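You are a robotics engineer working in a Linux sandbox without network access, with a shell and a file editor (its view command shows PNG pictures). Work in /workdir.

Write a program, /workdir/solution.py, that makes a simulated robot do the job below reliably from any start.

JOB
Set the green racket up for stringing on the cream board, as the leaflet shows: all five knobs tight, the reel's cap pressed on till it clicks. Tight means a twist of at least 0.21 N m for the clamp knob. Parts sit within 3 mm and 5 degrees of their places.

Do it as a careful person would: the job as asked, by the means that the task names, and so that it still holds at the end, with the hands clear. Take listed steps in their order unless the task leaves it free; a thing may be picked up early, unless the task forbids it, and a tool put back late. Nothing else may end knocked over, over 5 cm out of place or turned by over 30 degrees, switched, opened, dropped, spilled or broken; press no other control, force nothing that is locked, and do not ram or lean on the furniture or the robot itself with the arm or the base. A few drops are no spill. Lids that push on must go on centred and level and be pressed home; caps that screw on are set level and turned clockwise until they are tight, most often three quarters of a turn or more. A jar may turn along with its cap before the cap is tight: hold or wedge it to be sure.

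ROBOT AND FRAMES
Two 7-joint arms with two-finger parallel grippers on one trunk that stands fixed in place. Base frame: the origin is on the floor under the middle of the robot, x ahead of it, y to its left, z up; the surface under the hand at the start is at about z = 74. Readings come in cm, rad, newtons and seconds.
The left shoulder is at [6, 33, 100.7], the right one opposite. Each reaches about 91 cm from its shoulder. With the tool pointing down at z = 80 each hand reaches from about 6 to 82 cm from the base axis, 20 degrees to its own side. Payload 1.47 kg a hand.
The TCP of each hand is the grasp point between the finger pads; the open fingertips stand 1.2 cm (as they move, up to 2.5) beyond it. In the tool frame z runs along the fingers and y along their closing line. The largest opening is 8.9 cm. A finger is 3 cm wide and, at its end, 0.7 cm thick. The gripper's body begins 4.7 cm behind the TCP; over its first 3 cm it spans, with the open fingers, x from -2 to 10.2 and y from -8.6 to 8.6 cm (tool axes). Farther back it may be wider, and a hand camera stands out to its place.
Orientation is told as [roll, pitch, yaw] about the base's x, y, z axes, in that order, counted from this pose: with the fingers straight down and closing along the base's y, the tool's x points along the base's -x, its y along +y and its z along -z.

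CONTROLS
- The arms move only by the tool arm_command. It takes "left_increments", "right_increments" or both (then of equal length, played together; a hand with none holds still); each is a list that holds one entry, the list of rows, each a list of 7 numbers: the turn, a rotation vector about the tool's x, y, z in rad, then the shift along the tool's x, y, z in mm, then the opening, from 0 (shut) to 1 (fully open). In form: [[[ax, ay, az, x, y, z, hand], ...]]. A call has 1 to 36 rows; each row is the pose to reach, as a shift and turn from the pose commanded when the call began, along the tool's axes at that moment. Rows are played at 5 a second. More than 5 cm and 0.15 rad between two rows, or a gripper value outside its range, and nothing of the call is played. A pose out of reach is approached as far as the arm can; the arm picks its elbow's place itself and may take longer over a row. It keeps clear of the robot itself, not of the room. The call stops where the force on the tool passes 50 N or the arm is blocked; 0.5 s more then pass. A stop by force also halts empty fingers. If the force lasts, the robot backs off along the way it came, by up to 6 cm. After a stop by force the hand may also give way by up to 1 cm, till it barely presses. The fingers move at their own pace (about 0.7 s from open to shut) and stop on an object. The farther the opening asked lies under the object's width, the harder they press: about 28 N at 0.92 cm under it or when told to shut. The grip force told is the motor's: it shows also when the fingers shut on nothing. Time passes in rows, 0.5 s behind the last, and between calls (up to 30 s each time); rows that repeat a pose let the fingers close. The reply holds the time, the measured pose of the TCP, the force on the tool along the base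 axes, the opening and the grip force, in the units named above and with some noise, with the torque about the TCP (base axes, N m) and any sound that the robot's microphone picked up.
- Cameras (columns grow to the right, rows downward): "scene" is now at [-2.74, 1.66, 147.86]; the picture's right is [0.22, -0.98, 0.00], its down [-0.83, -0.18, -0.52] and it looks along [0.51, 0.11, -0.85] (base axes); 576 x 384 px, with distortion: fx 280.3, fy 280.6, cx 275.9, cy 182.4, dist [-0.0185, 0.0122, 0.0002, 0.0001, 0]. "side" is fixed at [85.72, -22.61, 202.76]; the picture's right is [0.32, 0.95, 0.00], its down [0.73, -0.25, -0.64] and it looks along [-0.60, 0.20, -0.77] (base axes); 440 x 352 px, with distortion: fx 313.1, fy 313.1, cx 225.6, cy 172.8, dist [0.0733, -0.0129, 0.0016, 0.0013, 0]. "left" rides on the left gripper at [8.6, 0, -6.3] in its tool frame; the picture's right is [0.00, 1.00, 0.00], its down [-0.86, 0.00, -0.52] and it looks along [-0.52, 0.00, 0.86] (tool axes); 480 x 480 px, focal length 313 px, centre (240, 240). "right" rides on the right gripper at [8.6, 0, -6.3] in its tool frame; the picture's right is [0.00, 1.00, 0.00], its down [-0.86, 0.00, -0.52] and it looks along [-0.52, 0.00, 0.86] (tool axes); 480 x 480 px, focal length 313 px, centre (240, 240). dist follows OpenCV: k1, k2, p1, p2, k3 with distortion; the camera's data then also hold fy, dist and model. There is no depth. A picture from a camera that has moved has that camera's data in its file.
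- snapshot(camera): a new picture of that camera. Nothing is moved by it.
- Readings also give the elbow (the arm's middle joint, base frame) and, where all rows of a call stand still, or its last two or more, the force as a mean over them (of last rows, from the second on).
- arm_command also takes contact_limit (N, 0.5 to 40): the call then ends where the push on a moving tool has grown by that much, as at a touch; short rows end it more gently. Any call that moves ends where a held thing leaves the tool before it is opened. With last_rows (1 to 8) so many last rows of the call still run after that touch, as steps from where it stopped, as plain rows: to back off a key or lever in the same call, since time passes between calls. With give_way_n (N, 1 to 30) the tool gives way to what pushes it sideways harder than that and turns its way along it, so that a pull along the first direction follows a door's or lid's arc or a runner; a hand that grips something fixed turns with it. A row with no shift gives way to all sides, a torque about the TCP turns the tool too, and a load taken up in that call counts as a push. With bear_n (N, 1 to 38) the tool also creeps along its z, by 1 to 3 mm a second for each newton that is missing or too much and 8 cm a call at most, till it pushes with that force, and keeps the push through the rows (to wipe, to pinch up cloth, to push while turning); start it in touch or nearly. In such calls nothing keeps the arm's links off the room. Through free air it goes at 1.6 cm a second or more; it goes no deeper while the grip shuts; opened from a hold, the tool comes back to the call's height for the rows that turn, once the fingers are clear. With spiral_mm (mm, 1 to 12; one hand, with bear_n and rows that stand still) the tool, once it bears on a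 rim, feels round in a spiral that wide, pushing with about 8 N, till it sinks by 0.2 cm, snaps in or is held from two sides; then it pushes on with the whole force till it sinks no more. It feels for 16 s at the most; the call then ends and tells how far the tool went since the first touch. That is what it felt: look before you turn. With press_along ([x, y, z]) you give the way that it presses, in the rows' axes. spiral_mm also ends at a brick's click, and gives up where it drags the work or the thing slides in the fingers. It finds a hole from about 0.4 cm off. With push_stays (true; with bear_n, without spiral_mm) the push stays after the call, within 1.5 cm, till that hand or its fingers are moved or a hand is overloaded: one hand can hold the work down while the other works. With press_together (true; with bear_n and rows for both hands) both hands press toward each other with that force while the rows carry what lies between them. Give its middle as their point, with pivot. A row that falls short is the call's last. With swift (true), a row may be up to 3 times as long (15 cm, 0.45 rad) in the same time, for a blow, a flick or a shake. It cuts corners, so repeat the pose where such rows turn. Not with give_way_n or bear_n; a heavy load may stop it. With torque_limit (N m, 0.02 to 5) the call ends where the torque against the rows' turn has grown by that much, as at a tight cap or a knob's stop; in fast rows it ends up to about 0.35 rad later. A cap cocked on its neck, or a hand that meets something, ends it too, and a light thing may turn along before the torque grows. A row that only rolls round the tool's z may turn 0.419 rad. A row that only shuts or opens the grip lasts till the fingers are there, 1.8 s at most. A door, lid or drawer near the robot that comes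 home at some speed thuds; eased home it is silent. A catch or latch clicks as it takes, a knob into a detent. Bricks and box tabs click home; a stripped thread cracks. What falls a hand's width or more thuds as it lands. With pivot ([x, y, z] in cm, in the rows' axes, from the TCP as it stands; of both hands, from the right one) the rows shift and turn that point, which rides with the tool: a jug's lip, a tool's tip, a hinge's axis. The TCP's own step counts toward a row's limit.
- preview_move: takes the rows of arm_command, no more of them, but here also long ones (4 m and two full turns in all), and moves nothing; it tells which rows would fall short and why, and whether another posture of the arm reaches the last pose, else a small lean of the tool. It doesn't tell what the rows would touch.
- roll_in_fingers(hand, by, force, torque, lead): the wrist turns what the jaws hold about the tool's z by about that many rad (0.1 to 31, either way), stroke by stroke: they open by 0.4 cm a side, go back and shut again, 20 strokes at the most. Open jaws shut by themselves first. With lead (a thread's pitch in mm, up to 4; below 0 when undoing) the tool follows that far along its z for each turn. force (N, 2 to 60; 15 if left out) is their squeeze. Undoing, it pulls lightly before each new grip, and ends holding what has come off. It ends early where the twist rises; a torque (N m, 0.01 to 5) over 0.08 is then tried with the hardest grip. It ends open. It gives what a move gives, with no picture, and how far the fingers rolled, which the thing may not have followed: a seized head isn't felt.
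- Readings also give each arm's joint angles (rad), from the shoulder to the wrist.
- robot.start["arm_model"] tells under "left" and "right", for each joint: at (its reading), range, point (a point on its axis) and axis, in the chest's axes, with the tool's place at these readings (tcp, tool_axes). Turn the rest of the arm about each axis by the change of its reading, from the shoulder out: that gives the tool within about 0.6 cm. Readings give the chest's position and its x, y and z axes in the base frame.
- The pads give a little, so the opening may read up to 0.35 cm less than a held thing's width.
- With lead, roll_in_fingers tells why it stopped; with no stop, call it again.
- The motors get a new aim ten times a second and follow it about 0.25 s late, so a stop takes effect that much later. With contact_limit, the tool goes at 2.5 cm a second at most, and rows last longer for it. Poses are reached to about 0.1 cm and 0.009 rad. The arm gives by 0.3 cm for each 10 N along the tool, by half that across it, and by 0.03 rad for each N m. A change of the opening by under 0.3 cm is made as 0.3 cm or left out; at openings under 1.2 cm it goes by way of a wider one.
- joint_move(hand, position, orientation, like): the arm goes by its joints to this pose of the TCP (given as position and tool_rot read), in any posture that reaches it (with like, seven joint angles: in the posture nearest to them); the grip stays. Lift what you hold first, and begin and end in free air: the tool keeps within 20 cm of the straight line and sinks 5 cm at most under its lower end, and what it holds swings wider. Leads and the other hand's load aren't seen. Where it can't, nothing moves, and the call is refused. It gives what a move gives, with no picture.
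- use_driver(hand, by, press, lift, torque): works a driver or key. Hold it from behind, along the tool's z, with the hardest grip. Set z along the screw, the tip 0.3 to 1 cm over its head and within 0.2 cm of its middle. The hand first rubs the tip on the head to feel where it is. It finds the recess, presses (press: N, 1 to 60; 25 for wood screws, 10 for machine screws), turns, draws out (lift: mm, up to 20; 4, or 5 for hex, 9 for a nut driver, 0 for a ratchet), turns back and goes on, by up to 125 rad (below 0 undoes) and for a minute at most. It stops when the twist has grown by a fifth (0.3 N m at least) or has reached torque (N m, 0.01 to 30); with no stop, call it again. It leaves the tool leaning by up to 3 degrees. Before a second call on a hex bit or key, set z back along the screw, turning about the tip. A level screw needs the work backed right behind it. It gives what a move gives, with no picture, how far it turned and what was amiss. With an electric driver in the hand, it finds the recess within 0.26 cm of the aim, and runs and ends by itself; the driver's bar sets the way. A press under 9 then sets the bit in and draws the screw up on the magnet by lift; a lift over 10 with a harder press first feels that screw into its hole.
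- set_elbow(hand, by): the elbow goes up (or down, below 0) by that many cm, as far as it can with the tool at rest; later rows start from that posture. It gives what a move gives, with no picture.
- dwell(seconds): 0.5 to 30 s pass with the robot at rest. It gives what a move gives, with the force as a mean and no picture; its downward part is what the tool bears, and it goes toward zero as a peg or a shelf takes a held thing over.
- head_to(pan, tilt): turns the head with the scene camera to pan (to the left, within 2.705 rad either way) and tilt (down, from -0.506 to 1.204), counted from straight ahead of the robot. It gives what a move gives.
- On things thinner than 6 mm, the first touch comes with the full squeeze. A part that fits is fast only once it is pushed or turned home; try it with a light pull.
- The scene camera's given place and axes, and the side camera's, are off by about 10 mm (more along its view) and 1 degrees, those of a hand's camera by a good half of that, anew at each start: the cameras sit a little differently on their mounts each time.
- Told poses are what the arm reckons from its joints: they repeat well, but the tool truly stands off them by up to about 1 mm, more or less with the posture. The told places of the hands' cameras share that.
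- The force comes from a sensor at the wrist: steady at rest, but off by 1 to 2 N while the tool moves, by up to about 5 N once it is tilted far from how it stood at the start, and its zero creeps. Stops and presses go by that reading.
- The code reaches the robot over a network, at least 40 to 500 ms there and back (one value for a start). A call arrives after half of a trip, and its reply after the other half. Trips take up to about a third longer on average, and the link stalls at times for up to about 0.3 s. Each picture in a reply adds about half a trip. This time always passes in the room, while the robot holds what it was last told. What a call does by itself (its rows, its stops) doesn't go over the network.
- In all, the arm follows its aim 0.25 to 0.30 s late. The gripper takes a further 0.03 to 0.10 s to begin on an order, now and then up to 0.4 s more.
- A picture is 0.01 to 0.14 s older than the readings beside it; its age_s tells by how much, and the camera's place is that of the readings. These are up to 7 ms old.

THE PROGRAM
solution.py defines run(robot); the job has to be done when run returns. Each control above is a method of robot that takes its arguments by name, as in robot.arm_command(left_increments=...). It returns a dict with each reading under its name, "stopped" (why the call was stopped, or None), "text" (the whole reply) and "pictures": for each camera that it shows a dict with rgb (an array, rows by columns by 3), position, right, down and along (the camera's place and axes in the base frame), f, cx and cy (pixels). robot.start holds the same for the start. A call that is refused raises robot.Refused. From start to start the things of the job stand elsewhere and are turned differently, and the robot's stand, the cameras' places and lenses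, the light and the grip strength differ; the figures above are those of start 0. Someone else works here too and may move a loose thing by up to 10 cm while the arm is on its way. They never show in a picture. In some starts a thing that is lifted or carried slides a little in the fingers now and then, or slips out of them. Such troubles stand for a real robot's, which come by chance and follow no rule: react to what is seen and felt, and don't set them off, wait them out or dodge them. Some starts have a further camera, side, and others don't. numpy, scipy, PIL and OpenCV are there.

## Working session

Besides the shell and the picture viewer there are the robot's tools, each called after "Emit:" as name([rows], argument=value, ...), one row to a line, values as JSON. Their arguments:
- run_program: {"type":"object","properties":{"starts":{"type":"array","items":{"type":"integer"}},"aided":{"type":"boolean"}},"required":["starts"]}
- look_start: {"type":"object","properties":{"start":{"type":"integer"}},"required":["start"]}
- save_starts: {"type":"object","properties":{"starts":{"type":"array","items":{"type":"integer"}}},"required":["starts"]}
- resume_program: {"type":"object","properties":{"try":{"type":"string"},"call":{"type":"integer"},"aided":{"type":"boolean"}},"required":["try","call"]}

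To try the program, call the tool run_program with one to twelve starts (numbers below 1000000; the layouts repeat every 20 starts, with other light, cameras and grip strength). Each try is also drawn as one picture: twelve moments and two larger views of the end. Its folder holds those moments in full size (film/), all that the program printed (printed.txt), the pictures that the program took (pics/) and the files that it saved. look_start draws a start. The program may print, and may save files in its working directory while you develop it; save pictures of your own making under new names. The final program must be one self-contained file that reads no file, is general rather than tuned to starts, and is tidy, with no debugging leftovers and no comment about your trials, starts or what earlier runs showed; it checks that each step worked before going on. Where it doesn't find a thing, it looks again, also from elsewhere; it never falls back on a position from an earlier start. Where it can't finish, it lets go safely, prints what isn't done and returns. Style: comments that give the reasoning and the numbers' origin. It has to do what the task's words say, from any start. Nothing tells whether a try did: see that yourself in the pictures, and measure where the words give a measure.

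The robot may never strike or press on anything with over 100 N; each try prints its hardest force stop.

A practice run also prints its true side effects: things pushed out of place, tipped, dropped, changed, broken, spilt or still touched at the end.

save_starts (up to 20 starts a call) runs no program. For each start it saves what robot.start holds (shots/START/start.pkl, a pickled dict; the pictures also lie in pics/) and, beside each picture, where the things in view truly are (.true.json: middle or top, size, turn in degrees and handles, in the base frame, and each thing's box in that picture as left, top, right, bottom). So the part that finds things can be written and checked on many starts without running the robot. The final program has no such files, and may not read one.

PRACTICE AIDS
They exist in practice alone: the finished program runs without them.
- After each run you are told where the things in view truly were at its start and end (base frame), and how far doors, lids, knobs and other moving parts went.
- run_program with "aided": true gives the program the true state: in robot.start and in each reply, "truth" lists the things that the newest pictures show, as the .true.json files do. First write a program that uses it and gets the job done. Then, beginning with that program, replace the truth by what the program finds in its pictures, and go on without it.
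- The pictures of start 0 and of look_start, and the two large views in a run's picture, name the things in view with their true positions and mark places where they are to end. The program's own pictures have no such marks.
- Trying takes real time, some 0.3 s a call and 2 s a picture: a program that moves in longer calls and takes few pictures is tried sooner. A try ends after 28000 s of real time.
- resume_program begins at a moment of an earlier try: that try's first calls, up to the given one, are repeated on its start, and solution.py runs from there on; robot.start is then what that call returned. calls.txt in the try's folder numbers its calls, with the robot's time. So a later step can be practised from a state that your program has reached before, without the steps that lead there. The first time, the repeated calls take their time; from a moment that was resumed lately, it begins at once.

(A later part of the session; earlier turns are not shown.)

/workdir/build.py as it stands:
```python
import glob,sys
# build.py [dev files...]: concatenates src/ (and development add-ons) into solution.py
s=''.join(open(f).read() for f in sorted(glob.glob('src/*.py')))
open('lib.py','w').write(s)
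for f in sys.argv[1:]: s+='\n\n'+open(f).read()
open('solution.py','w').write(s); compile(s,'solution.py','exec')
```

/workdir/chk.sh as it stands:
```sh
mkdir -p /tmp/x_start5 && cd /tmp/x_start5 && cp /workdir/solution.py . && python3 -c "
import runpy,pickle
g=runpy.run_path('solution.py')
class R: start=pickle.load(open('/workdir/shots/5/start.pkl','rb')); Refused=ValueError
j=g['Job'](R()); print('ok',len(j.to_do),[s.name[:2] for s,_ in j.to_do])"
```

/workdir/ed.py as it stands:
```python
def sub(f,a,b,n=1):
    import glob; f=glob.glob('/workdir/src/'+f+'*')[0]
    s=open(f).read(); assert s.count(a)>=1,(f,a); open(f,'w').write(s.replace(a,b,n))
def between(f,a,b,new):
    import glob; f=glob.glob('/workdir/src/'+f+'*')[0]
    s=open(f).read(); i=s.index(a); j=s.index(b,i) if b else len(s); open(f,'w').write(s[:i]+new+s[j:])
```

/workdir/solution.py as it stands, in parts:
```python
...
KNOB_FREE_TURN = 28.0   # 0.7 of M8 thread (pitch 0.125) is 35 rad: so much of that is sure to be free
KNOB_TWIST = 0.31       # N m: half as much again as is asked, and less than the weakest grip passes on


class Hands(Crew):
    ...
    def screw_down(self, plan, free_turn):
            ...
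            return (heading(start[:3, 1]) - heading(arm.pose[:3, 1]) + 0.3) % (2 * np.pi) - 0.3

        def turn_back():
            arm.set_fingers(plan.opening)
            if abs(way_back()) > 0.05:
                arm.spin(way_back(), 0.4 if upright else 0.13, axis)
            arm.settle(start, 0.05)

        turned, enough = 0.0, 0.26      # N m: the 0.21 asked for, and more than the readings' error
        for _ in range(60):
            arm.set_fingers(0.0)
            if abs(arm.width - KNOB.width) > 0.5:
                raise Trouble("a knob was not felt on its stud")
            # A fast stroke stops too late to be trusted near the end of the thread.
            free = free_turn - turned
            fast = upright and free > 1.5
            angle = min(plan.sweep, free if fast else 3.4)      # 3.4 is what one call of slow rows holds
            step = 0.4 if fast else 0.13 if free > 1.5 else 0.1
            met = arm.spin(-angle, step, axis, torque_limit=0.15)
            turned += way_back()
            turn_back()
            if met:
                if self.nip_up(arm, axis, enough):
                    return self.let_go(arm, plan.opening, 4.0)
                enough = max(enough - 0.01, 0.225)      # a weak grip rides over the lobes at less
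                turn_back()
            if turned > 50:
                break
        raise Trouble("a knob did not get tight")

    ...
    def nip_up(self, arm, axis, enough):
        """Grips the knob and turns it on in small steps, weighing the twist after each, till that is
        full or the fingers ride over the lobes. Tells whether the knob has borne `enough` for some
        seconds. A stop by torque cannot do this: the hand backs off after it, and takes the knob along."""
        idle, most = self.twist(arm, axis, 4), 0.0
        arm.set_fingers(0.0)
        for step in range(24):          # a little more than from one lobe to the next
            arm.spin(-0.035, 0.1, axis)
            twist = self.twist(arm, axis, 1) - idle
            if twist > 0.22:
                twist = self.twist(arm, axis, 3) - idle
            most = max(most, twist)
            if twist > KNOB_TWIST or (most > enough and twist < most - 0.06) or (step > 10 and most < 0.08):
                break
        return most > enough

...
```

Emit:
run_program(starts=[507,500,502,503,510,511,512], aided=true)

```text
start 507: the program ran to its end; ended at 2332 s after 1427 calls; force stops 0; side effects: none; picture: runs/030_start507/film.png
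truly, at the start (base frame, cm): stringing board middle [35.8, 29.3, 78.3], turned -91.0 degrees; part-strung racket middle [54.3, 7.5, 77.1], turned -90.0 degrees; frame post middle [37.5, -4.9, 77.1], turned -94.0 degrees; clamp pad middle [24.8, -1.4, 75.3], turned -37.0 degrees; frame post middle [37.1, -10.7, 77.1], turned -94.0 degrees; clamp pad middle [30.3, -31.0, 74.5], turned -51.0 degrees; frame post middle [36.8, -16.5, 77.1], turned -94.0 degrees; clamp pad middle [26.0, -10.8, 75.3], turned 163.0 degrees; frame post middle [37.3, -23.5, 77.1], turned 161.0 degrees; clamp pad middle [24.8, -21.5, 75.3], turned -94.0 degrees; shaft saddle middle [35.6, 78.3, 76.2], turned 12.0 degrees; shaft bar middle [52.5, 68.0, 75.4], turned -90.0 degrees; string reel middle [44.0, 60.4, 76.3], turned -168.0 degrees; brake ring middle [55.3, 73.5, 75.2], turned -133.0 degrees; clamp knob middle [31.7, -4.5, 75.7], turned 86.0 degrees; clamp knob middle [31.4, -10.3, 75.7], turned 86.0 degrees
truly, at the end (base frame, cm): stringing board middle [35.7, 29.3, 78.3], turned -91.0 degrees; part-strung racket middle [35.8, 39.2, 80.1], turned -91.0 degrees; frame post middle [46.1, 24.8, 78.4], turned 20.0 degrees; clamp pad middle [46.0, 24.7, 81.2], turned 140.0 degrees; frame post middle [45.9, 11.1, 78.4], turned -168.0 degrees; clamp pad middle [25.1, 11.4, 81.2], turned 96.0 degrees; frame post middle [25.3, 25.1, 78.4], turned 55.0 degrees; clamp pad middle [45.9, 11.2, 81.2], turned -54.0 degrees; frame post middle [25.1, 11.4, 78.4], turned -82.0 degrees; clamp pad middle [25.3, 25.0, 81.2], turned -130.0 degrees; shaft saddle middle [36.1, 50.3, 78.3], turned 90.0 degrees; shaft bar middle [36.1, 50.3, 81.1], turned 89.0 degrees; string reel middle [43.1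, 40.2, 77.6], turned 13.0 degrees; brake ring middle [43.1, 40.2, 79.5], turned 137.0 degrees; clamp knob middle [45.9, 11.1, 82.6], turned 93.0 degrees; clamp knob middle [25.3, 25.0, 82.6], turned -41.0 degrees
Trying again, since a post slipped out of the fingers.
The racket is set up for stringing.
clock 2332.3

start 500: the program ran to its end; ended at 2367 s after 1266 calls; force stops 0; side effects: none; picture: runs/030_start500/film.png
truly, at the start (base frame, cm): stringing board middle [37.3, 22.1, 78.3], turned -93.0 degrees; part-strung racket middle [56.5, 3.4, 77.1], turned -90.0 degrees; frame post middle [38.3, -9.1, 77.1], turned -90.0 degrees; clamp pad middle [23.8, -8.8, 75.3], turned -117.0 degrees; frame post middle [39.3, -14.8, 77.1], turned 134.0 degrees; clamp pad middle [26.7, -14.9, 75.3], turned -90.0 degrees; frame post middle [38.3, -20.7, 77.1], turned -90.0 degrees; clamp pad middle [24.3, -21.6, 75.3], turned 81.0 degrees; frame post middle [40.4, -32.7, 75.6], turned 171.0 degrees; clamp pad middle [33.4, -36.9, 74.5], turned -144.0 degrees; shaft saddle middle [56.3, 55.9, 77.0], turned -47.0 degrees; shaft bar middle [52.5, 63.0, 75.4], turned -90.0 degrees; string reel middle [29.7, 63.2, 75.5], turned 18.0 degrees; brake ring middle [47.4, 57.2, 75.2], turned -101.0 degrees; clamp knob middle [32.5, -9.1, 75.7], turned 90.0 degrees; clamp knob middle [32.5, -14.9, 75.7], turned 90.0 degrees
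truly, at the end (base frame, cm): stringing board middle [37.1, 22.2, 78.3], turned -93.0 degrees; part-strung racket middle [37.7, 32.1, 80.1], turned -93.0 degrees; frame post middle [47.3, 17.2, 78.4], turned 176.0 degrees; clamp pad middle [47.3, 17.2, 81.2], turned 33.0 degrees; frame post middle [46.6, 3.6, 78.4], turned 57.0 degrees; clamp pad middle [46.6, 3.6, 81.2], turned 42.0 degrees; frame post middle [26.6, 18.4, 78.4], turned 102.0 degrees; clamp pad middle [26.6, 18.3, 81.2], turned -43.0 degrees; frame post middle [25.8, 4.7, 78.4], turned -56.0 degrees; clamp pad middle [25.9, 4.7, 81.2], turned 123.0 degrees; shaft saddle middle [38.2, 43.2, 78.3], turned -93.0 degrees; shaft bar middle [38.2, 43.2, 81.1], turned 87.0 degrees; string reel middle [44.9, 32.8, 77.6], turned -165.0 degrees; brake ring middle [45.0, 32.8, 79.5], turned 150.0 degrees; clamp knob middle [46.6, 3.6, 82.6], turned 83.0 degrees; clamp knob middle [26.5, 18.3, 82.6], turned 47.0 degrees
Trying again, since a saddle slipped out of the fingers.
The racket is set up for stringing.
clock 2366.8

start 502: the program ran to its end; ended at 2663 s after 1725 calls; force stops 0; side effects: none; picture: runs/030_start502/film.png
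truly, at the start (base frame, cm): stringing board middle [46.5, 18.0, 78.3], turned -90.0 degrees; part-strung racket middle [64.9, -3.4, 77.1], turned -91.0 degrees; frame post middle [48.3, -14.1, 77.1], turned -90.0 degrees; clamp pad middle [36.7, -15.2, 75.3], turned -139.0 degrees; frame post middle [48.3, -19.9, 77.1], turned -90.0 degrees; clamp pad middle [33.2, -33.1, 75.2], turned 55.0 degrees; frame post middle [48.3, -25.7, 77.1], turned -90.0 degrees; clamp pad middle [34.5, -25.3, 75.3], turned -180.0 degrees; frame post middle [48.2, -33.0, 77.1], turned -111.0 degrees; clamp pad middle [48.3, -43.8, 74.5], turned 161.0 degrees; shaft saddle middle [42.7, 49.4, 76.2], turned 172.0 degrees; shaft bar middle [63.3, 58.5, 75.4], turned -88.0 degrees; string reel middle [43.8, 66.4, 75.5], turned -74.0 degrees; brake ring middle [48.8, 48.2, 74.4], turned -79.0 degrees; clamp knob middle [42.5, -11.3, 75.7], turned -10.0 degrees; clamp knob middle [42.5, -19.9, 75.7], turned 90.0 degrees
truly, at the end (base frame, cm): stringing board middle [46.4, 18.0, 78.3], turned -90.0 degrees; part-strung racket middle [46.5, 27.9, 80.1], turned -90.0 degrees; frame post middle [56.8, 13.6, 78.4], turned 165.0 degrees; clamp pad middle [56.8, 13.5, 81.2], turned -8.0 degrees; frame post middle [36.0, 0.0, 78.4], turned 136.0 degrees; clamp pad middle [36.1, -0.2, 81.2], turned -11.0 degrees; frame post middle [36.0, 13.6, 78.4], turned 16.0 degrees; clamp pad middle [56.8, -0.1, 81.2], turned -45.0 degrees; frame post middle [56.9, -0.1, 78.4], turned 114.0 degrees; clamp pad middle [36.1, 13.6, 81.2], turned 56.0 degrees; shaft saddle middle [46.4, 39.0, 78.3], turned -90.0 degrees; shaft bar middle [46.5, 38.9, 81.1], turned 90.0 degrees; string reel middle [53.7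, 28.9, 77.6], turned 46.0 degrees; brake ring middle [53.7, 29.0, 79.5], turned 172.0 degrees; clamp knob middle [36.0, 13.5, 82.6], turned 74.0 degrees; clamp knob middle [48.6, 39.0, 82.7], turned 54.0 degrees
Trying again, since a post slipped out of the fingers.
The racket is set up for stringing.
clock 2663.3

start 503: the program ran to its end; ended at 3570 s after 2276 calls; force stops 0; side effects: none; picture: runs/030_start503/film.png
truly, at the start (base frame, cm): stringing board middle [41.5, 23.0, 78.3], turned -90.0 degrees; part-strung racket middle [61.0, 2.9, 77.1], turned -90.0 degrees; frame post middle [43.3, -9.1, 77.1], turned -90.0 degrees; clamp pad middle [28.2, -10.6, 75.2], turned 63.0 degrees; frame post middle [43.3, -14.9, 77.1], turned -90.0 degrees; clamp pad middle [38.5, -33.0, 74.5], turned 50.0 degrees; frame post middle [43.3, -20.7, 77.1], turned -90.0 degrees; clamp pad middle [31.7, -20.7, 75.3], turned -90.0 degrees; frame post middle [41.5, -26.0, 77.1], turned 33.0 degrees; clamp pad middle [45.0, -36.8, 74.5], turned 32.0 degrees; shaft saddle middle [61.1, 70.8, 77.0], turned -142.0 degrees; shaft bar middle [58.0, 63.8, 75.4], turned -90.0 degrees; string reel middle [45.7, 63.9, 76.0], turned -59.0 degrees; brake ring middle [43.2, 73.7, 74.4], turned 40.0 degrees; clamp knob middle [36.3, -8.0, 75.7], turned 8.0 degrees; clamp knob middle [37.5, -14.9, 75.7], turned 90.0 degrees
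truly, at the end (base frame, cm): stringing board middle [41.5, 23.0, 78.3], turned -90.0 degrees; part-strung racket middle [41.5, 32.9, 80.1], turned -90.0 degrees; frame post middle [51.9, 18.5, 78.4], turned -163.0 degrees; clamp pad middle [31.0, 5.0, 81.2], turned 71.0 degrees; frame post middle [51.9, 4.9, 78.4], turned -172.0 degrees; clamp pad middle [51.8, 4.9, 81.2], turned -39.0 degrees; frame post middle [31.1, 18.6, 78.4], turned -143.0 degrees; clamp pad middle [51.9, 18.5, 81.2], turned 81.0 degrees; frame post middle [31.0, 5.0, 78.4], turned -86.0 degrees; clamp pad middle [31.1, 18.6, 81.2], turned -54.0 degrees; shaft saddle middle [41.5, 44.0, 78.3], turned -90.0 degrees; shaft bar middle [41.5, 43.9, 81.1], turned 90.0 degrees; string reel middle [48.8, 33.9, 77.6], turned 137.0 degrees; brake ring middle [48.8, 34.0, 79.5], turned -5.0 degrees; clamp knob middle [31.0, 4.9, 82.6], turned 76.0 degrees; clamp knob middle [51.9, 18.5, 82.6], turned 51.0 degrees
The racket is set up for stringing.
clock 3569.7

start 510: the program ran to its end; ended at 2020 s after 1241 calls; force stops 0; side effects: none; picture: runs/030_start510/film.png
truly, at the start (base frame, cm): stringing board middle [37.2, 13.0, 78.3], turned -88.0 degrees; part-strung racket middle [55.6, -5.7, 77.1], turned -90.0 degrees; frame post middle [38.9, -18.8, 77.1], turned -91.0 degrees; clamp pad middle [27.3, -18.6, 75.3], turned -91.0 degrees; frame post middle [38.7, -24.6, 77.1], turned -91.0 degrees; clamp pad middle [27.1, -24.4, 75.3], turned -91.0 degrees; frame post middle [38.6, -30.4, 77.1], turned -91.0 degrees; clamp pad middle [27.0, -30.2, 75.3], turned -91.0 degrees; frame post middle [35.4, -46.4, 76.3], turned 94.0 degrees; clamp pad middle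 [26.9, -36.0, 75.3], turned -91.0 degrees; shaft saddle middle [46.3, 60.6, 77.0], turned -159.0 degrees; shaft bar middle [52.5, 53.0, 75.4], turned -90.0 degrees; string reel middle [42.8, 45.2, 76.3], turned -3.0 degrees; brake ring middle [30.0, 58.4, 74.4], turned -16.0 degrees; clamp knob middle [32.0, -16.7, 75.7], turned 178.0 degrees; clamp knob middle [32.9, -24.5, 75.7], turned 89.0 degrees
truly, at the end (base frame, cm): stringing board middle [37.1, 13.0, 78.3], turned -88.0 degrees; part-strung racket middle [36.8, 22.8, 80.1], turned -88.0 degrees; frame post middle [47.7, 9.0, 78.4], turned -176.0 degrees; clamp pad middle [47.7, 9.0, 81.2], turned 60.0 degrees; frame post middle [26.9, 8.3, 78.4], turned 144.0 degrees; clamp pad middle [26.9, 8.2, 81.2], turned 76.0 degrees; frame post middle [48.2, -4.7, 78.4], turned -177.0 degrees; clamp pad middle [27.4, -5.4, 81.2], turned 174.0 degrees; frame post middle [27.5, -5.4, 78.4], turned -39.0 degrees; clamp pad middle [48.2, -4.6, 81.2], turned -179.0 degrees; shaft saddle middle [36.4, 34.0, 78.3], turned -88.0 degrees; shaft bar middle [36.4, 34.0, 81.1], turned 92.0 degrees; string reel middle [44.0, 24.3, 77.6], turned 100.0 degrees; brake ring middle [43.9, 24.3, 79.5], turned -140.0 degrees; clamp knob middle [26.9, 8.2, 82.6], turned -93.0 degrees; clamp knob middle [38.5, 34.1, 82.7], turned -102.0 degrees
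Trying again, since a cap slipped out of the fingers.
The racket is set up for stringing.
clock 2020.2

start 511: the program ran to its end; ended at 2746 s after 1706 calls; force stops 0; side effects: none; picture: runs/030_start511/film.png
truly, at the start (base frame, cm): stringing board middle [61.1, 13.6, 78.3], turned -90.0 degrees; part-strung racket middle [81.0, -7.1, 77.1], turned -90.0 degrees; frame post middle [63.6, -18.1, 77.1], turned -90.0 degrees; clamp pad middle [52.0, -18.0, 75.3], turned -90.0 degrees; frame post middle [68.0, -25.5, 76.8], turned -95.0 degrees; clamp pad middle [52.0, -23.8, 75.3], turned -90.0 degrees; frame post middle [63.6, -29.7, 77.1], turned -90.0 degrees; clamp pad middle [52.9, -50.8, 74.5], turned 60.0 degrees; frame post middle [64.5, -41.8, 76.3], turned -81.0 degrees; clamp pad middle [51.3, -30.1, 75.3], turned -167.0 degrees; shaft saddle middle [57.5, 60.3, 76.2], turned -81.0 degrees; shaft bar middle [77.5, 53.0, 75.4], turned -90.0 degrees; string reel middle [57.4, 46.2, 75.5], turned -13.0 degrees; brake ring middle [61.4, 53.1, 74.4], turned -155.0 degrees; clamp knob middle [57.8, -18.0, 75.7], turned 90.0 degrees; clamp knob middle [57.8, -23.8, 75.7], turned 90.0 degrees
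truly, at the end (base frame, cm): stringing board middle [61.1, 13.6, 78.3], turned -90.0 degrees; part-strung racket middle [61.1, 23.6, 80.1], turned -90.0 degrees; frame post middle [71.6, 9.2, 78.4], turned 120.0 degrees; clamp pad middle [71.6, 9.2, 81.2], turned -151.0 degrees; frame post middle [50.9, -4.5, 78.4], turned -65.0 degrees; clamp pad middle [50.7, 9.1, 81.2], turned 143.0 degrees; frame post middle [71.6, -4.4, 78.4], turned -83.0 degrees; clamp pad middle [50.8, -4.5, 81.2], turned -83.0 degrees; frame post middle [50.8, 9.1, 78.4], turned 159.0 degrees; clamp pad middle [71.6, -4.5, 81.2], turned 38.0 degrees; shaft saddle middle [61.0, 34.6, 78.3], turned 90.0 degrees; shaft bar middle [61.1, 34.6, 81.1], turned -90.0 degrees; string reel middle [68.3, 24.6, 77.6], turned 91.0 degrees; brake ring middle [68.3, 24.6, 79.5], turned 130.0 degrees; clamp knob middle [50.7, 9.1, 82.6], turned 20.0 degrees; clamp knob middle [50.8, -4.5, 82.6], turned 34.0 degrees
Trying again, since a knob has shifted too far in the fingers.
The racket is set up for stringing.
clock 2745.6

start 512: the program ran to its end; ended at 2350 s after 1306 calls; force stops 0; side effects: none; picture: runs/030_start512/film.png
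truly, at the start (base frame, cm): stringing board middle [41.5, 18.0, 78.3], turned -90.0 degrees; part-strung racket middle [61.0, -2.1, 77.1], turned -90.0 degrees; frame post middle [42.0, -12.6, 77.1], turned -86.0 degrees; clamp pad middle [29.8, -11.9, 75.3], turned -151.0 degrees; frame post middle [42.4, -18.4, 77.1], turned -86.0 degrees; clamp pad middle [30.9, -19.3, 75.3], turned -86.0 degrees; frame post middle [42.9, -25.0, 77.1], turned -28.0 degrees; clamp pad middle [39.3, -43.5, 74.5], turned -177.0 degrees; frame post middle [45.9, -31.7, 77.1], turned -135.0 degrees; clamp pad middle [31.2, -24.7, 75.3], turned 102.0 degrees; shaft saddle middle [34.9, 59.0, 76.2], turned 32.0 degrees; shaft bar middle [58.2, 57.7, 75.4], turned -89.0 degrees; string reel middle [40.1, 48.4, 75.5], turned -79.0 degrees; brake ring middle [49.3, 48.0, 75.2], turned 46.0 degrees; clamp knob middle [36.2, -13.1, 75.7], turned 94.0 degrees; clamp knob middle [36.6, -18.8, 75.7], turned 94.0 degrees
truly, at the end (base frame, cm): stringing board middle [41.4, 18.0, 78.3], turned -90.0 degrees; part-strung racket middle [41.5, 27.9, 80.1], turned -90.0 degrees; frame post middle [51.8, 13.6, 78.4], turned -176.0 degrees; clamp pad middle [51.7, 13.5, 81.2], turned -9.0 degrees; frame post middle [51.7, -0.1, 78.4], turned 125.0 degrees; clamp pad middle [31.0, 13.7, 81.2], turned 49.0 degrees; frame post middle [31.0, 13.6, 78.4], turned -134.0 degrees; clamp pad middle [31.0, 0.0, 81.2], turned 47.0 degrees; frame post middle [31.0, 0.0, 78.4], turned 106.0 degrees; clamp pad middle [51.8, -0.1, 81.2], turned -78.0 degrees; shaft saddle middle [41.5, 39.1, 78.3], turned -90.0 degrees; shaft bar middle [41.5, 39.1, 81.1], turned 90.0 degrees; string reel middle [48.6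, 29.0, 77.6], turned 87.0 degrees; brake ring middle [48.6, 29.0, 79.5], turned -45.0 degrees; clamp knob middle [51.8, -0.1, 82.6], turned 83.0 degrees; clamp knob middle [31.0, 13.6, 82.6], turned 54.0 degrees
Trying again, since a saddle was not where it had been seen.
The racket is set up for stringing.
clock 2350.2
```

```bash
cd /workdir; for s in 507 500 502 510; do echo "-- $s"; grep -B3 -A1 "slipped" runs/030_start$s/log.txt | cut -c1-170; done; for s in 500 502 503 507 510 511 512; do echo -n "$s grip $(grep -m1 taken runs/030_start$s/log.txt | sed 's/.* w//') nips: "; grep " nip " runs/030_start$s/log.txt | awk '{printf "%s ", substr($3,1,1)}'; echo; done
```

```text
-- 507
294/73    confirm v 32 sup0.74 d(tool) [-0.01 -0.19  0.  ] rot [-0. -0.  0.]
301/73    feel False short 0.03 [  2.13 -41.63   0.08] F[-0.5 -0.2 -0.1] T[ 0.02 -0.08  0.01] w3.2/21.6  
305/73    feel True short -2.21 [  2.16 -41.55   7.2 ] F[-0.1  0.   0.2] T[-0.01 -0.04  0.  ] w0.0/17.3 stopped in row 6 (right
305/73 PRINT Trying again, since a post slipped out of the fingers.
325/80 survey [ 37.32 -23.41  88.07] [33, 34, 35, 36, 37] saddle[35.6 78.4 76.2]t0m0.74 bar[52.5 68.1 75.4]t0m0.86 knob[29.6 60.8 74.9]t0m0.61 reel[44.  60.4 76.3]t0m0.68
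-- 500
415/85    confirm v 40 sup0.85 d(tool) [-0.01  0.01 -0.  ] rot [-0. -0. -0.]
424/85    feel False short -0.03 [17.31 46.    0.11] F[ 0.1 -0.1 -2.3] T[0.01 0.01 0.  ] w3.39/27.7  
426/85    feel True short -4.43 [17.35 46.04  4.98] F[ 0.  -0.1  0.2] T[0. 0. 0.] w0.0/19.9 stopped in row 4 (left hand): the h
426/85 PRINT Trying again, since a saddle slipped out of the fingers.
450/90 survey [56.3  55.94 86.01] [41, 42, 43, 44, 45] knob[29.9 52.6 74.9]t0m0.64 reel[29.8 63.2 75.5]t0m0.63 cap[44.5 69.5 75.7]t0m0.55 pad[ 33.3 -36.8  74.5]t0m0.86 pa
-- 502
237/71 plan  right post[ 48.3 -19.9  77.1]t0m0.67 cost0.7 tilt0.00/0.00 open5.1 sweep5.5 tip [0.   0.   2.37] goal [36.12 13.53 76.07]
247/71    confirm v 29 sup0.77 d(tool) [-0.01 -0.04  0.  ] rot [-0. -0. -0.]
254/71    feel True short -0.04 [  1.78 -26.61   0.15] F[-0.4 -0.1 -0.6] T[ 0.01 -0.07  0.  ] w1.79/21.2 stopped in row 13 (rig
254/71 PRINT Trying again, since a post slipped out of the fingers.
276/80 survey [ 48.37 -19.91  81.02] [30, 31, 32, 33, 34] saddle[42.7 49.3 76.2]t0m0.60 bar[63.3 58.5 75.3]t0m0.89 knob[38.7 57.5 75. ]t0m0.76 reel[43.7 66.4 75.5]t0m0.68
-- 510
1923/141    confirm v 82 sup0.83 d(tool) [-0.   -0.01 -0.  ] rot [ 0.  0. -0.]
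1930/141    feel False short 0.0 [-0.8  58.51 -0.6 ] F[ 1.   0.3 -0.6] T[-0.09  0.1   0.01] w1.68/0.1  
1930/141    feel True short -9.9 [-0.8  58.51 -0.52] F[ 0.9  0.3 -0.2] T[-0.08  0.09  0.01] w0.0/20.7 stopped in row 1 (left han
1930/141 PRINT Trying again, since a cap slipped out of the fingers.
1952/146 survey [34.53 60.18 79.43] [83, 84, 85, 86, 87] cap[34.7 60.4 75. ]t0m0.76
500 grip 3.39/27.7   nips: F T T F T T T 
502 grip 3.41/20.9   nips: F T F F T F F F T F T F T 
503 grip 3.28/20.9   nips: F F F T F F T F F F F T F F F T F F F T 
507 grip 3.38/21.9   nips: F T F T T T F F T 
510 grip 3.28/27.8   nips: T T F T T T 
511 grip 3.28/24.8   nips: T T F T F T F F T 
512 grip 3.41/27.9   nips: T F T T T T 
```

```bash
cd /workdir && grep " nip " runs/030_start503/log.txt | sed 's/0\././g; s/, / /g' | cut -c1-190 | head -24
```

```text
1056/105   nip False [.0 .15 .02 .13 .09 .07 .06 .01 -.03 -.0 -.08 -.05 .09 .17 .17 .28 .14 .23 .11 .2 .23 .16 .25 .15 .31 .21 .27 .21 .27 .19 .23 .14 .25 .14]
1145/106   nip False [.0 .3 .2 .22 .21 .22 .2 .19 .2 .13 .16 .08 .08 .11 .06 .04 -.02 -.04 -.01 -.05 -.11 -.03 .16 .25 .17 .28 .2 .27 .2]
1246/106   nip False [-.0 .25 .21 .33 .21 .24 .21 .26 .19 .26 .15 .25 .17 .24 .16 .15 .18 .19 .18 .09 .07 .1 .04 .0 .0 -.05 -.03 -.06 -.1 -.12 .21 .25 .17]
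1298/106   nip True [-.01 .28 .18 .32 .23 .34 .2 .32 .2 .21 .26 .16]
1556/118   nip False [-.0 .11 .22 .12 .16 .2 .16 .19 .17 .19 .12 .15 .11 .12 .06 .04 .01 -.01 -.04 -.1 -.07 .1 .19 .25 .13 .24 .15 .29 .14]
1653/118   nip False [-.0 .26 .12 .21 .23 .18 .31 .18 .27 .18 .24 .2 .19 .16 .26 .11 .13 .09 .13 .08 .06 .13 .04 .11 .04 -.04 -.03 .01 -.06 -.15 -.07]
1704/119   nip True [-.02 -.2 -.21 .03 .29 .12 .33 .22 .2 .23 .2 .12]
1949/128   nip False [-.02 .08 .1 .13 .12 .19 .12 .12 .19 .21 .18 .25 .18 .16 .18 .22 .15 .16 .12 .18 .08 .12 .21 .12 .07 .14 .08 -.05 -.05]
2040/128   nip False [-.02 .12 .09 -.06 -.12 .03 -.03 -.05 -.18 -.04 .1 .25 .16 .24 .19 .23 .17 .18 .16 .17 .25 .1 .13 .12 .09 .08 .09 .01 .07]
2132/129   nip False [-.02 .01 .08 -.06 .04 .01 .05 -.12 -.05 -.21 -.19 .22 .08 .14 .27 .19 .29 .16 .27 .15 .18 .16 .23 .09 .14 .11 .18 .09 .04 .09]
2227/129   nip False [-.02 .15 .09 -.01 -.03 .06 .04 -.1 .02 -.04 -.15 -.02 .17 .32 .15 .22 .18 .28 .18 .26 .19 .16 .15 .12 .12 .22 .12 .17 .09 .08]
2295/129   nip True [-.02 .05 .13 .15 .12 .06 .04 .02 .04 -.02 -.18 -.1 -.19 .12 .24 .2 .23 .25 .23 .18]
2561/139   nip False [-.02 .08 .17 .13 .17 .22 .15 .27 .09 .18 .2 .13 .24 .12 .27 .15 .16 .13 .2 .15 .13 .12 .2 .12 .16 .14 .15 .1 .05 .03 .08 -.04]
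2664/140   nip False [-.04 -.07 -.15 -.05 -.2 -.23 -.01 .22 .02 .23 .17 .24 .17 .25 .17 .22 .19 .15 .19 .15 .25 .06 .12 .22 .07 .15 .17 .12 .16 .05 .04 .09 .01]
2762/140   nip False [-.03 .04 -.06 -.01 .04 -.02 -.16 -.11 -.01 .17 .31 .1 .27 .17 .22 .2 .17 .22 .2 .26 .18 .17 .23 .17 .23 .12 .16 .11 .13 .1 .07 .07]
2827/140   nip True [-.02 .13 -.08 .09 -.1 -.05 -.15 -.01 -.07 -.19 -.09 .17 .26 .24 .31 .21 .19 .19 .29 .11]
3153/148   nip False [.0 .19 -.02 .14 .19 .15 .25 .1 .23 .14 .27 .19 .23 .15 .29 .22 .32 .15 .28 .17 .24 .12 .25 .14 .15 .22 .24 .12 .16 .18 .22 .12 .06 .18 .06]
3253/148   nip False [.01 .16 -.05 -.1 -.03 -.03 .05 -.13 -.11 -.04 -.09 .21 .2 .34 .22 .32 .23 .25 .15 .24 .17 .22 .19 .19 .25 .12 .12 .21 .15 .14]
3346/149   nip False [.01 .16 -.05 .16 .07 -.13 .06 -.08 -.17 -.18 -.04 -.05 .14 .17 .25 .23 .22 .21 .28 .18 .25 .15 .15 .27 .2 .22 .24 .16 .16 .11]
3403/149   nip True [.0 -.01 .16 -.0 .11 .06 -.05 .07 -.05 -.13 -.14 -.05 -.07 .18 .31 .25 .42 .19]
```

```bash
cd /workdir && grep -l roll_in_fingers *.py runs/*/solution.py; grep -c "X nip" runs/*/log.txt | grep -v ":0"; cat dev_nip.py | head -20; uptime
```

```text
runs/009_start0/solution.py
runs/010_start0/solution.py
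runs/019_start0/log.txt:39
runs/019_start10/log.txt:48
runs/019_start11/log.txt:51
runs/019_start12/log.txt:59
runs/019_start2/log.txt:43
runs/019_start3/log.txt:54
NIP=True
 02:51:17 up 1 day, 56 min,  0 users,  load average: 0.08, 0.04, 0.01
```

```bash
cd /workdir && for s in 0 10 11 12 2 3; do echo "$s $(grep -m1 taken runs/019_start$s/log.txt | sed 's/.* w//')"; done; grep "X nip\| nip " runs/019_start3/log.txt | sed 's/^[0-9/]* //; s/X nip //' | head -34 | cut -c1-150; grep -n "roll_in_fingers" -B3 -A6 runs/010_start0/solution.py | cut -c1-200 | head -40; grep -i "roll" runs/010_start0/*.txt | head -8 | cut -c1-400
```

```text
0 3.4/27.9  
10 3.28/28.2  
11 3.27/24.5  
12 3.4/27.9  
2 3.24/28.1  
3 3.39/27.9  
120.1 0.0 4.81 87.0 82.6
118.0 0.07 3.04 87.0 82.6
116.5 0.07 3.04 87.0 82.6
114.0 -0.09 2.99 87.0 82.6
112.1 -0.05 2.96 87.0 82.6
110.0 0.09 2.96 86.0 82.6
108.3 0.12 2.96 84.0 82.6
106.3 -0.02 2.93 83.0 82.6
104.4 0.2 2.93 81.0 82.6
102.4 0.18 2.93 79.0 82.6
100.3 0.19 2.93 77.0 82.6
98.3 0.19 2.93 76.0 82.6
96.5 0.21 2.93 74.0 82.6
94.3 0.27 2.93 72.0 82.6
92.5 0.21 2.93 70.0 82.6
90.4 0.28 2.93 68.0 82.6
88.7 0.24 2.93 67.0 82.6
86.4 0.26 2.93 65.0 82.6
84.7 0.33 2.96 64.0 82.6
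82.5 0.35 2.96 62.0 82.6
80.6 0.39 2.96 60.0 82.6
78.7 0.4 2.96 59.0 82.6
76.5 0.36 2.99 58.0 82.6
74.5 0.41 2.99 57.0 82.6
72.4 0.28 3.04 56.0 82.6
  nip True [0.0, 0.07, 0.07, -0.09, -0.05, 0.09, 0.12, -0.02, 0.2, 0.18, 0.19, 0.19, 0.21, 0.27, 0.1, 0.21, 0.28, 0.13, 0.24, 0.17, 0.26, 0.2, 0.33, 0
105.3 -0.0 4.76 151.0 82.6
103.4 0.02 3.16 149.0 82.6
101.6 0.14 3.16 147.0 82.6
99.4 0.1 3.16 145.0 82.6
97.7 0.15 3.16 144.0 82.6
95.6 0.14 3.16 143.0 82.6
93.7 0.27 3.16 143.0 82.6
91.4 0.22 3.13 142.0 82.6
77-def run(robot):
78-    x=X(robot); h='right'; R=D(-H); txt(x.r); x.g[h]=.5
79-    for i in range(2):
80:        x.r=robot.roll_in_fingers(hand=h,by=14,force=20,torque=0.3,lead=1.25); x.say(h,'roll'); txt(x.r)
81-    x.snap(h,f'knob')
82-    hold(x,h,0,1); hold(x,h,0,3); x.say(h,'shut')
83-    x.r=robot.arm_command(right_increments=[[[0,0,0.04*k,0,0,0,0] for k in range(1,16)]],torque_limit=0.3); x.say(h,'tq'); txt(x.r)
84-    x.r=robot.dwell(seconds=.5); x.say(h,'tq')
85-    release(x,h,3.4)
86-    off=pick(x,h,(32.5,-20.7),75.2,3.2,-H)+[0,0,.4]; R=D(-0.2)
--
88-    for i in range(3):
89-        x.r=robot.arm_command(right_increments=[[[0,0,0.35*k,0,0,0.35*k/6.283*1.25,0] for k in range(1,5)]],torque_limit=0.3); x.say(h,'tq'); print(x.r['clock'])
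90-    for i in range(3):
91:        x.r=robot.roll_in_fingers(hand=h,by=31,force=20,torque=0.3,lead=1.25); x.say(h,'roll'); txt(x.r); print(x.r['clock'])
runs/010_start0/calls.txt:371 543.8 s roll_in_fingers
runs/010_start0/calls.txt:374 607.6 s roll_in_fingers
runs/010_start0/calls.txt:377 668.5 s roll_in_fingers
runs/010_start0/calls.txt:378 699.8 s roll_in_fingers
runs/010_start0/calls.txt:379 711.5 s roll_in_fingers
runs/010_start0/calls.txt:413 773.5 s roll_in_fingers
runs/010_start0/calls.txt:414 775.6 s roll_in_fingers
runs/010_start0/calls.txt:415 777.8 s roll_in_fingers
```

```bash
cd /workdir && python3 - <<'E'
from ed import *
sub('80',"KNOB_TWIST = 0.31       # N m: half as much again as is asked, and less than the weakest grip passes on\n",
"KNOB_TIGHT = 0.21       # N m, as the job asks\nKNOB_TWIST = 1.5 * KNOB_TIGHT       # what is aimed at, as far as the grip passes it on\n")
sub('80',"turned, enough = 0.0, 0.26      # N m: the 0.21 asked for, and more than the readings' error","turned, enough = 0.0, KNOB_TIGHT + 0.05     # N m: well over the readings' error")
sub('80',"enough = max(enough - 0.01, 0.225)      # a weak grip rides over the lobes at less","enough = max(enough - 0.015, KNOB_TIGHT)    # a weak grip rides over the lobes at less")
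sub('80',"""            if twist > 0.22:
""","""            if twist > KNOB_TIGHT:      # at rest the twist sags by about 0.08: this errs on the safe side
""")
E
python3 build.py && bash chk.sh && awk 'length>110' solution.py | wc -l && sed -n '/def screw_down/,/def press_home/p' solution.py | tail -52 && python3 -m pyflakes solution.py 2>&1 | head -5; grep -n -i "truth\|pickle\|open(\|debug\|start [0-9]\|trial" solution.py; export OMP_NUM_THREADS=1; python3 mock.py 12 2>&1 | tail -2 | cut -c1-300; python3 mock.py 3 | cut -c1-300
```

```text
ok 19 ['po', 'po', 'po', 'po', 'sa', 'ra', 'ba', 'pa', 'pa', 'pa', 'pa', 'kn', 'kn', 'kn', 'kn', 'kn', 're', 'ri', 'ca']
0
                arm.spin(way_back(), 0.4 if upright else 0.13, axis)
            arm.settle(start, 0.05)

        turned, enough = 0.0, KNOB_TIGHT + 0.05     # N m: well over the readings' error
        for _ in range(60):
            arm.set_fingers(0.0)
            if abs(arm.width - KNOB.width) > 0.5:
                raise Trouble("a knob was not felt on its stud")
            # A fast stroke stops too late to be trusted near the end of the thread.
            free = free_turn - turned
            fast = upright and free > 1.5
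            angle = min(plan.sweep, free if fast else 3.4)      # 3.4 is what one call of slow rows holds
            step = 0.4 if fast else 0.13 if free > 1.5 else 0.1
            met = arm.spin(-angle, step, axis, torque_limit=0.15)
            turned += way_back()
            turn_back()
            if met:
                if self.nip_up(arm, axis, enough):
                    return self.let_go(arm, plan.opening, 4.0)
                enough = max(enough - 0.015, KNOB_TIGHT)    # a weak grip rides over the lobes at less
                turn_back()
            if turned > 50:
                break
        raise Trouble("a knob did not get tight")

    @staticmethod
    def twist(arm, axis, readings):
        """The torque on the hand about the vertical through `axis`, at rest. A reading is good to 0.02."""
        total = 0.0
        for _ in range(readings):
            arm.rest()
            lever = (arm.pose[:3, 3] - axis) / 100      # in m
            total += (arm.reading("torque") + np.cross(lever, arm.reading("ft_force")))[2]
        return total / readings

    def nip_up(self, arm, axis, enough):
        """Grips the knob and turns it on in small steps, weighing the twist after each, till that is
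        full or the fingers ride over the lobes. Tells whether the knob has borne `enough` for some
        seconds. A stop by torque cannot do this: the hand backs off after it, and takes the knob along."""
        idle, most = self.twist(arm, axis, 4), 0.0
        arm.set_fingers(0.0)
        for step in range(24):          # a little more than from one lobe to the next
            arm.spin(-0.035, 0.1, axis)
            twist = self.twist(arm, axis, 1) - idle
            if twist > KNOB_TIGHT:      # at rest the twist sags by about 0.08: this errs on the safe side
                twist = self.twist(arm, axis, 3) - idle
            most = max(most, twist)
            if twist > KNOB_TWIST or (most > enough and twist < most - 0.06) or (step > 10 and most < 0.08):
                break
        return most > enough

    def press_home(self, arm, touch):
python3.13: No module named pyflakes
    Trying again, since a cap was not found.
12 1448s cpu62 STOP a cap was not found | poL0.7 poL0.7 poL0.7 poR0.7 saL0.5 re>L0.0 raL0.0 ~ baL0.2 paL0.0 paL0.2 paL0.0 paR0.0 knL0.0 SL0.0/5.5 knL0.0 SL0.0/5.5 knL0.0 SL0.5/5.5 knL0.0 SL0.0/5.5 kn>R1.9 knL0.0 SL0.0/5.5 reL0.2 riL0.2
3 1514s cpu61  | poL0.7 poL0.7 poL0.7 poL0.7 saL0.5 ~ re>L0.3 raL0.0 baL0.3 paL0.0 paR0.0 paR0.0 paR2.0 knR0.0 SR0.0/5.5 knR0.0 SR0.0/5.5 knR0.0 SR0.0/5.5 knR0.0 SR0.0/5.5 kn>L1.5 knL0.0 SL0.5/5.5 reL0.2 riL0.2 caL0.9
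```

Emit:
run_program(starts=[605,606,609,615,616], aided=false)

```text
start 605: the program ran to its end; ended at 2693 s after 1416 calls; force stops 0; side effects: none; picture: runs/031_start605/film.png
truly, at the start (base frame, cm): stringing board middle [46.5, 8.0, 78.3], turned -90.0 degrees; part-strung racket middle [66.0, -12.1, 77.1], turned -90.0 degrees; frame post middle [48.3, -24.1, 77.1], turned -90.0 degrees; clamp pad middle [36.3, -21.5, 75.3], turned -60.0 degrees; frame post middle [52.8, -30.2, 76.7], turned -105.0 degrees; clamp pad middle [45.8, -49.5, 74.5], turned -169.0 degrees; frame post middle [48.3, -35.7, 77.1], turned -90.0 degrees; clamp pad middle [35.0, -30.4, 75.3], turned -116.0 degrees; frame post middle [48.3, -41.5, 77.1], turned -90.0 degrees; clamp pad middle [36.6, -44.9, 75.2], turned -137.0 degrees; shaft saddle middle [56.6, 59.4, 76.9], turned -60.0 degrees; shaft bar middle [62.5, 48.0, 75.4], turned -90.0 degrees; string reel middle [43.0, 43.5, 75.5], turned 149.0 degrees; brake ring middle [42.8, 51.6, 74.4], turned -27.0 degrees; clamp knob middle [43.3, -20.1, 75.3], turned -121.0 degrees; clamp knob middle [42.5, -29.9, 75.7], turned 90.0 degrees
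truly, at the end (base frame, cm): stringing board middle [46.4, 8.0, 78.3], turned -90.0 degrees; part-strung racket middle [46.5, 17.9, 80.1], turned -90.0 degrees; frame post middle [56.8, 3.5, 78.4], turned 142.0 degrees; clamp pad middle [56.8, 3.6, 81.2], turned -144.0 degrees; frame post middle [36.0, -10.1, 78.4], turned -82.0 degrees; clamp pad middle [36.1, 3.6, 81.2], turned 57.0 degrees; frame post middle [56.7, -10.1, 78.4], turned 152.0 degrees; clamp pad middle [56.7, -10.1, 81.2], turned 21.0 degrees; frame post middle [36.0, 3.6, 78.4], turned 158.0 degrees; clamp pad middle [36.0, -10.1, 81.2], turned -13.0 degrees; shaft saddle middle [46.5, 29.0, 78.3], turned -90.0 degrees; shaft bar middle [46.5, 29.0, 81.1], turned 90.0 degrees; string reel middle [53.7, 19.0, 77.6], turned -105.0 degrees; brake ring middle [53.7, 19.0, 79.5], turned -22.0 degrees; clamp knob middle [36.0, -10.1, 82.6], turned 72.0 degrees; clamp knob middle [56.8, 3.5, 82.6], turned 125.0 degrees
The racket is set up for stringing.

start 606: the program ran to its end; ended at 2554 s after 1375 calls; force stops 0; side effects: none; picture: runs/031_start606/film.png
truly, at the start (base frame, cm): stringing board middle [42.4, 23.1, 78.3], turned -90.0 degrees; part-strung racket middle [61.3, 1.7, 77.1], turned -88.0 degrees; frame post middle [43.3, -9.1, 77.1], turned -90.0 degrees; clamp pad middle [29.7, -7.8, 75.3], turned -131.0 degrees; frame post middle [43.3, -14.9, 77.1], turned -90.0 degrees; clamp pad middle [36.4, -33.8, 74.5], turned -101.0 degrees; frame post middle [43.3, -20.7, 77.1], turned -90.0 degrees; clamp pad middle [44.1, -33.9, 74.5], turned 87.0 degrees; frame post middle [43.3, -26.5, 77.1], turned -90.0 degrees; clamp pad middle [29.1,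 -21.0, 75.3], turned -78.0 degrees; shaft saddle middle [54.6, 71.6, 77.0], turned -94.0 degrees; shaft bar middle [58.2, 61.9, 75.4], turned -89.0 degrees; string reel middle [36.7, 59.3, 75.5], turned 9.0 degrees; brake ring middle [55.1, 56.7, 75.2], turned 37.0 degrees; clamp knob middle [35.5, -5.2, 75.3], turned -15.0 degrees; clamp knob middle [37.5, -14.9, 75.7], turned 90.0 degrees
truly, at the end (base frame, cm): stringing board middle [42.4, 23.1, 78.3], turned -90.0 degrees; part-strung racket middle [42.4, 32.9, 80.1], turned -90.0 degrees; frame post middle [52.8, 18.7, 78.4], turned -44.0 degrees; clamp pad middle [52.8, 18.7, 81.2], turned 18.0 degrees; frame post middle [52.9, 5.1, 78.4], turned 166.0 degrees; clamp pad middle [32.0, 18.6, 81.2], turned 173.0 degrees; frame post middle [32.0, 18.6, 78.4], turned -165.0 degrees; clamp pad middle [32.1, 4.9, 81.2], turned -23.0 degrees; frame post middle [32.1, 5.0, 78.4], turned 159.0 degrees; clamp pad middle [52.9, 5.1, 81.2], turned 81.0 degrees; shaft saddle middle [42.3, 44.1, 78.3], turned 90.0 degrees; shaft bar middle [42.3, 44.1, 81.1], turned 91.0 degrees; string reel middle [49.5, 34.1, 77.6], turned 115.0 degrees; brake ring middle [49.5, 34.1, 79.5], turned -83.0 degrees; clamp knob middle [44.4, 44.1, 82.7], turned 131.0 degrees; clamp knob middle [52.8, 18.7, 82.6], turned 90.0 degrees
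Trying again, since a knob has shifted too far in the fingers.
The racket is set up for stringing.

start 609: the program ran to its end; ended at 2739 s after 1630 calls; force stops 0; side effects: none; picture: runs/031_start609/film.png
truly, at the start (base frame, cm): stringing board middle [34.4, 18.2, 78.3], turned -91.0 degrees; part-strung racket middle [56.0, -2.1, 77.1], turned -90.0 degrees; frame post middle [36.9, -14.7, 77.1], turned -87.0 degrees; clamp pad middle [23.2, -16.3, 75.3], turned -142.0 degrees; frame post middle [37.2, -20.5, 77.1], turned -87.0 degrees; clamp pad middle [25.3, -24.0, 75.3], turned -92.0 degrees; frame post middle [40.6, -28.5, 77.1], turned -28.0 degrees; clamp pad middle [24.3, -38.2, 74.5], turned -141.0 degrees; frame post middle [34.6, -31.5, 77.1], turned 172.0 degrees; clamp pad middle [39.2, -40.4, 74.5], turned 160.0 degrees; shaft saddle middle [42.8, 65.7, 77.0], turned -9.0 degrees; shaft bar middle [53.1, 58.6, 75.4], turned -86.0 degrees; string reel middle [41.8, 51.3, 76.1], turned 151.0 degrees; brake ring middle [29.3, 54.4, 74.4], turned 115.0 degrees; clamp knob middle [31.4, -38.1, 75.5], turned 9.0 degrees; clamp knob middle [31.4, -20.8, 75.7], turned 93.0 degrees
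truly, at the end (base frame, cm): stringing board middle [34.2, 18.3, 78.3], turned -91.0 degrees; part-strung racket middle [34.4, 28.2, 80.1], turned -90.0 degrees; frame post middle [44.5, 13.8, 78.4], turned -178.0 degrees; clamp pad middle [44.5, 13.8, 81.2], turned -8.0 degrees; frame post middle [23.7, 0.3, 78.4], turned 166.0 degrees; clamp pad middle [44.3, 0.1, 81.2], turned 156.0 degrees; frame post middle [23.8, 14.0, 78.4], turned -101.0 degrees; clamp pad middle [23.6, 0.3, 81.2], turned 96.0 degrees; frame post middle [44.4, 0.1, 78.4], turned 37.0 degrees; clamp pad middle [23.7, 14.0, 81.2], turned 79.0 degrees; shaft saddle middle [34.5, 39.3, 78.3], turned 89.0 degrees; shaft bar middle [34.5, 39.3, 81.1], turned 89.0 degrees; string reel middle [41.6, 29.2, 77.6], turned -140.0 degrees; brake ring middle [41.5, 29.2, 79.5], turned 22.0 degrees; clamp knob middle [36.7, 39.3, 82.7], turned -12.0 degrees; clamp knob middle [23.8, 14.0, 82.6], turned 48.0 degrees
Trying again, since a post was not where it had been seen.
Trying again, since something was in the way above the stud for a reel.
The racket is set up for stringing.

start 615: the program ran to its end; ended at 2304 s after 1449 calls; force stops 0; side effects: none; picture: runs/031_start615/film.png
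truly, at the start (base frame, cm): stringing board middle [45.5, 17.7, 78.3], turned -91.0 degrees; part-strung racket middle [66.1, -2.1, 77.1], turned -90.0 degrees; frame post middle [47.3, -13.3, 77.1], turned -89.0 degrees; clamp pad middle [35.1, -18.6, 75.3], turned -14.0 degrees; frame post middle [48.8, -23.4, 77.1], turned -54.0 degrees; clamp pad middle [40.0, -40.3, 74.5], turned -4.0 degrees; frame post middle [46.3, -36.8, 76.3], turned 63.0 degrees; clamp pad middle [32.3, -23.9, 75.2], turned -179.0 degrees; frame post middle [53.9, -29.6, 75.6], turned 77.0 degrees; clamp pad middle [35.9, -30.9, 75.3], turned -89.0 degrees; shaft saddle middle [46.7, 52.8, 76.2], turned -71.0 degrees; shaft bar middle [63.4, 58.3, 75.4], turned -90.0 degrees; string reel middle [57.3, 49.3, 76.3], turned 48.0 degrees; brake ring middle [38.9, 48.3, 74.4], turned -63.0 degrees; clamp knob middle [41.5, -13.4, 75.7], turned 91.0 degrees; clamp knob middle [41.6, -19.2, 75.7], turned 91.0 degrees
truly, at the end (base frame, cm): stringing board middle [45.5, 17.7, 78.3], turned -91.0 degrees; part-strung racket middle [45.8, 27.6, 80.1], turned -91.0 degrees; frame post middle [55.8, 13.1, 78.4], turned 136.0 degrees; clamp pad middle [55.8, 13.1, 81.2], turned -144.0 degrees; frame post middle [35.1, 13.5, 78.4], turned -160.0 degrees; clamp pad middle [35.1, 13.4, 81.2], turned -99.0 degrees; frame post middle [55.6, -0.6, 78.4], turned -58.0 degrees; clamp pad middle [34.8, -0.1, 81.2], turned 40.0 degrees; frame post middle [34.8, -0.1, 78.4], turned 66.0 degrees; clamp pad middle [55.5, -0.5, 81.2], turned 139.0 degrees; shaft saddle middle [46.0, 38.7, 78.3], turned -91.0 degrees; shaft bar middle [46.0, 38.7, 81.1], turned 88.0 degrees; string reel middle [52.9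, 28.5, 77.6], turned -149.0 degrees; brake ring middle [53.0, 28.5, 79.5], turned -143.0 degrees; clamp knob middle [55.8, 13.1, 82.6], turned 107.0 degrees; clamp knob middle [35.0, 13.5, 82.6], turned 138.0 degrees
The racket is set up for stringing.

start 616: the program ran to its end; ended at 2667 s after 1558 calls; force stops 0; side effects: none; picture: runs/031_start616/film.png
truly, at the start (base frame, cm): stringing board middle [46.8, 22.3, 78.3], turned -90.0 degrees; part-strung racket middle [66.0, 2.9, 77.1], turned -90.0 degrees; frame post middle [48.3, -9.1, 77.1], turned -90.0 degrees; clamp pad middle [35.1, -29.1, 75.3], turned -163.0 degrees; frame post middle [48.3, -14.9, 77.1], turned -90.0 degrees; clamp pad middle [33.2, -10.5, 75.2], turned -111.0 degrees; frame post middle [40.8, -8.3, 77.1], turned -164.0 degrees; clamp pad middle [37.4, -22.5, 75.3], turned 86.0 degrees; frame post middle [55.0, -30.6, 75.6], turned -103.0 degrees; clamp pad middle [37.4, -37.5, 74.5], turned -166.0 degrees; shaft saddle middle [40.2, 53.8, 76.2], turned 115.0 degrees; shaft bar middle [63.2, 66.0, 75.4], turned -85.0 degrees; string reel middle [57.3, 57.8, 76.3], turned -85.0 degrees; brake ring middle [64.1, 40.8, 74.4], turned -6.0 degrees; clamp knob middle [45.4, -31.9, 74.9], turned 68.0 degrees; clamp knob middle [42.5, -14.9, 75.7], turned 90.0 degrees
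truly, at the end (base frame, cm): stringing board middle [46.7, 22.3, 78.3], turned -90.0 degrees; part-strung racket middle [46.8, 32.3, 80.1], turned -90.0 degrees; frame post middle [57.1, 4.2, 78.4], turned -172.0 degrees; clamp pad middle [57.2, 4.2, 81.2], turned -8.0 degrees; frame post middle [36.3, 18.0, 78.4], turned 150.0 degrees; clamp pad middle [36.3, 4.3, 81.2], turned 112.0 degrees; frame post middle [57.1, 17.8, 78.4], turned -85.0 degrees; clamp pad middle [57.2, 17.9, 81.2], turned -110.0 degrees; frame post middle [36.3, 4.2, 78.4], turned 22.0 degrees; clamp pad middle [36.3, 17.9, 81.2], turned 103.0 degrees; shaft saddle middle [46.8, 43.3, 78.3], turned 90.0 degrees; shaft bar middle [46.8, 43.3, 81.1], turned 90.0 degrees; string reel middle [54.0, 33.3, 77.6], turned 20.0 degrees; brake ring middle [53.9, 33.3, 79.5], turned -78.0 degrees; clamp knob middle [49.0, 43.3, 82.7], turned 113.0 degrees; clamp knob middle [57.1, 4.2, 82.6], turned 99.0 degrees
Trying again, since a saddle was not where it had been seen.
The racket is set up for stringing.
```

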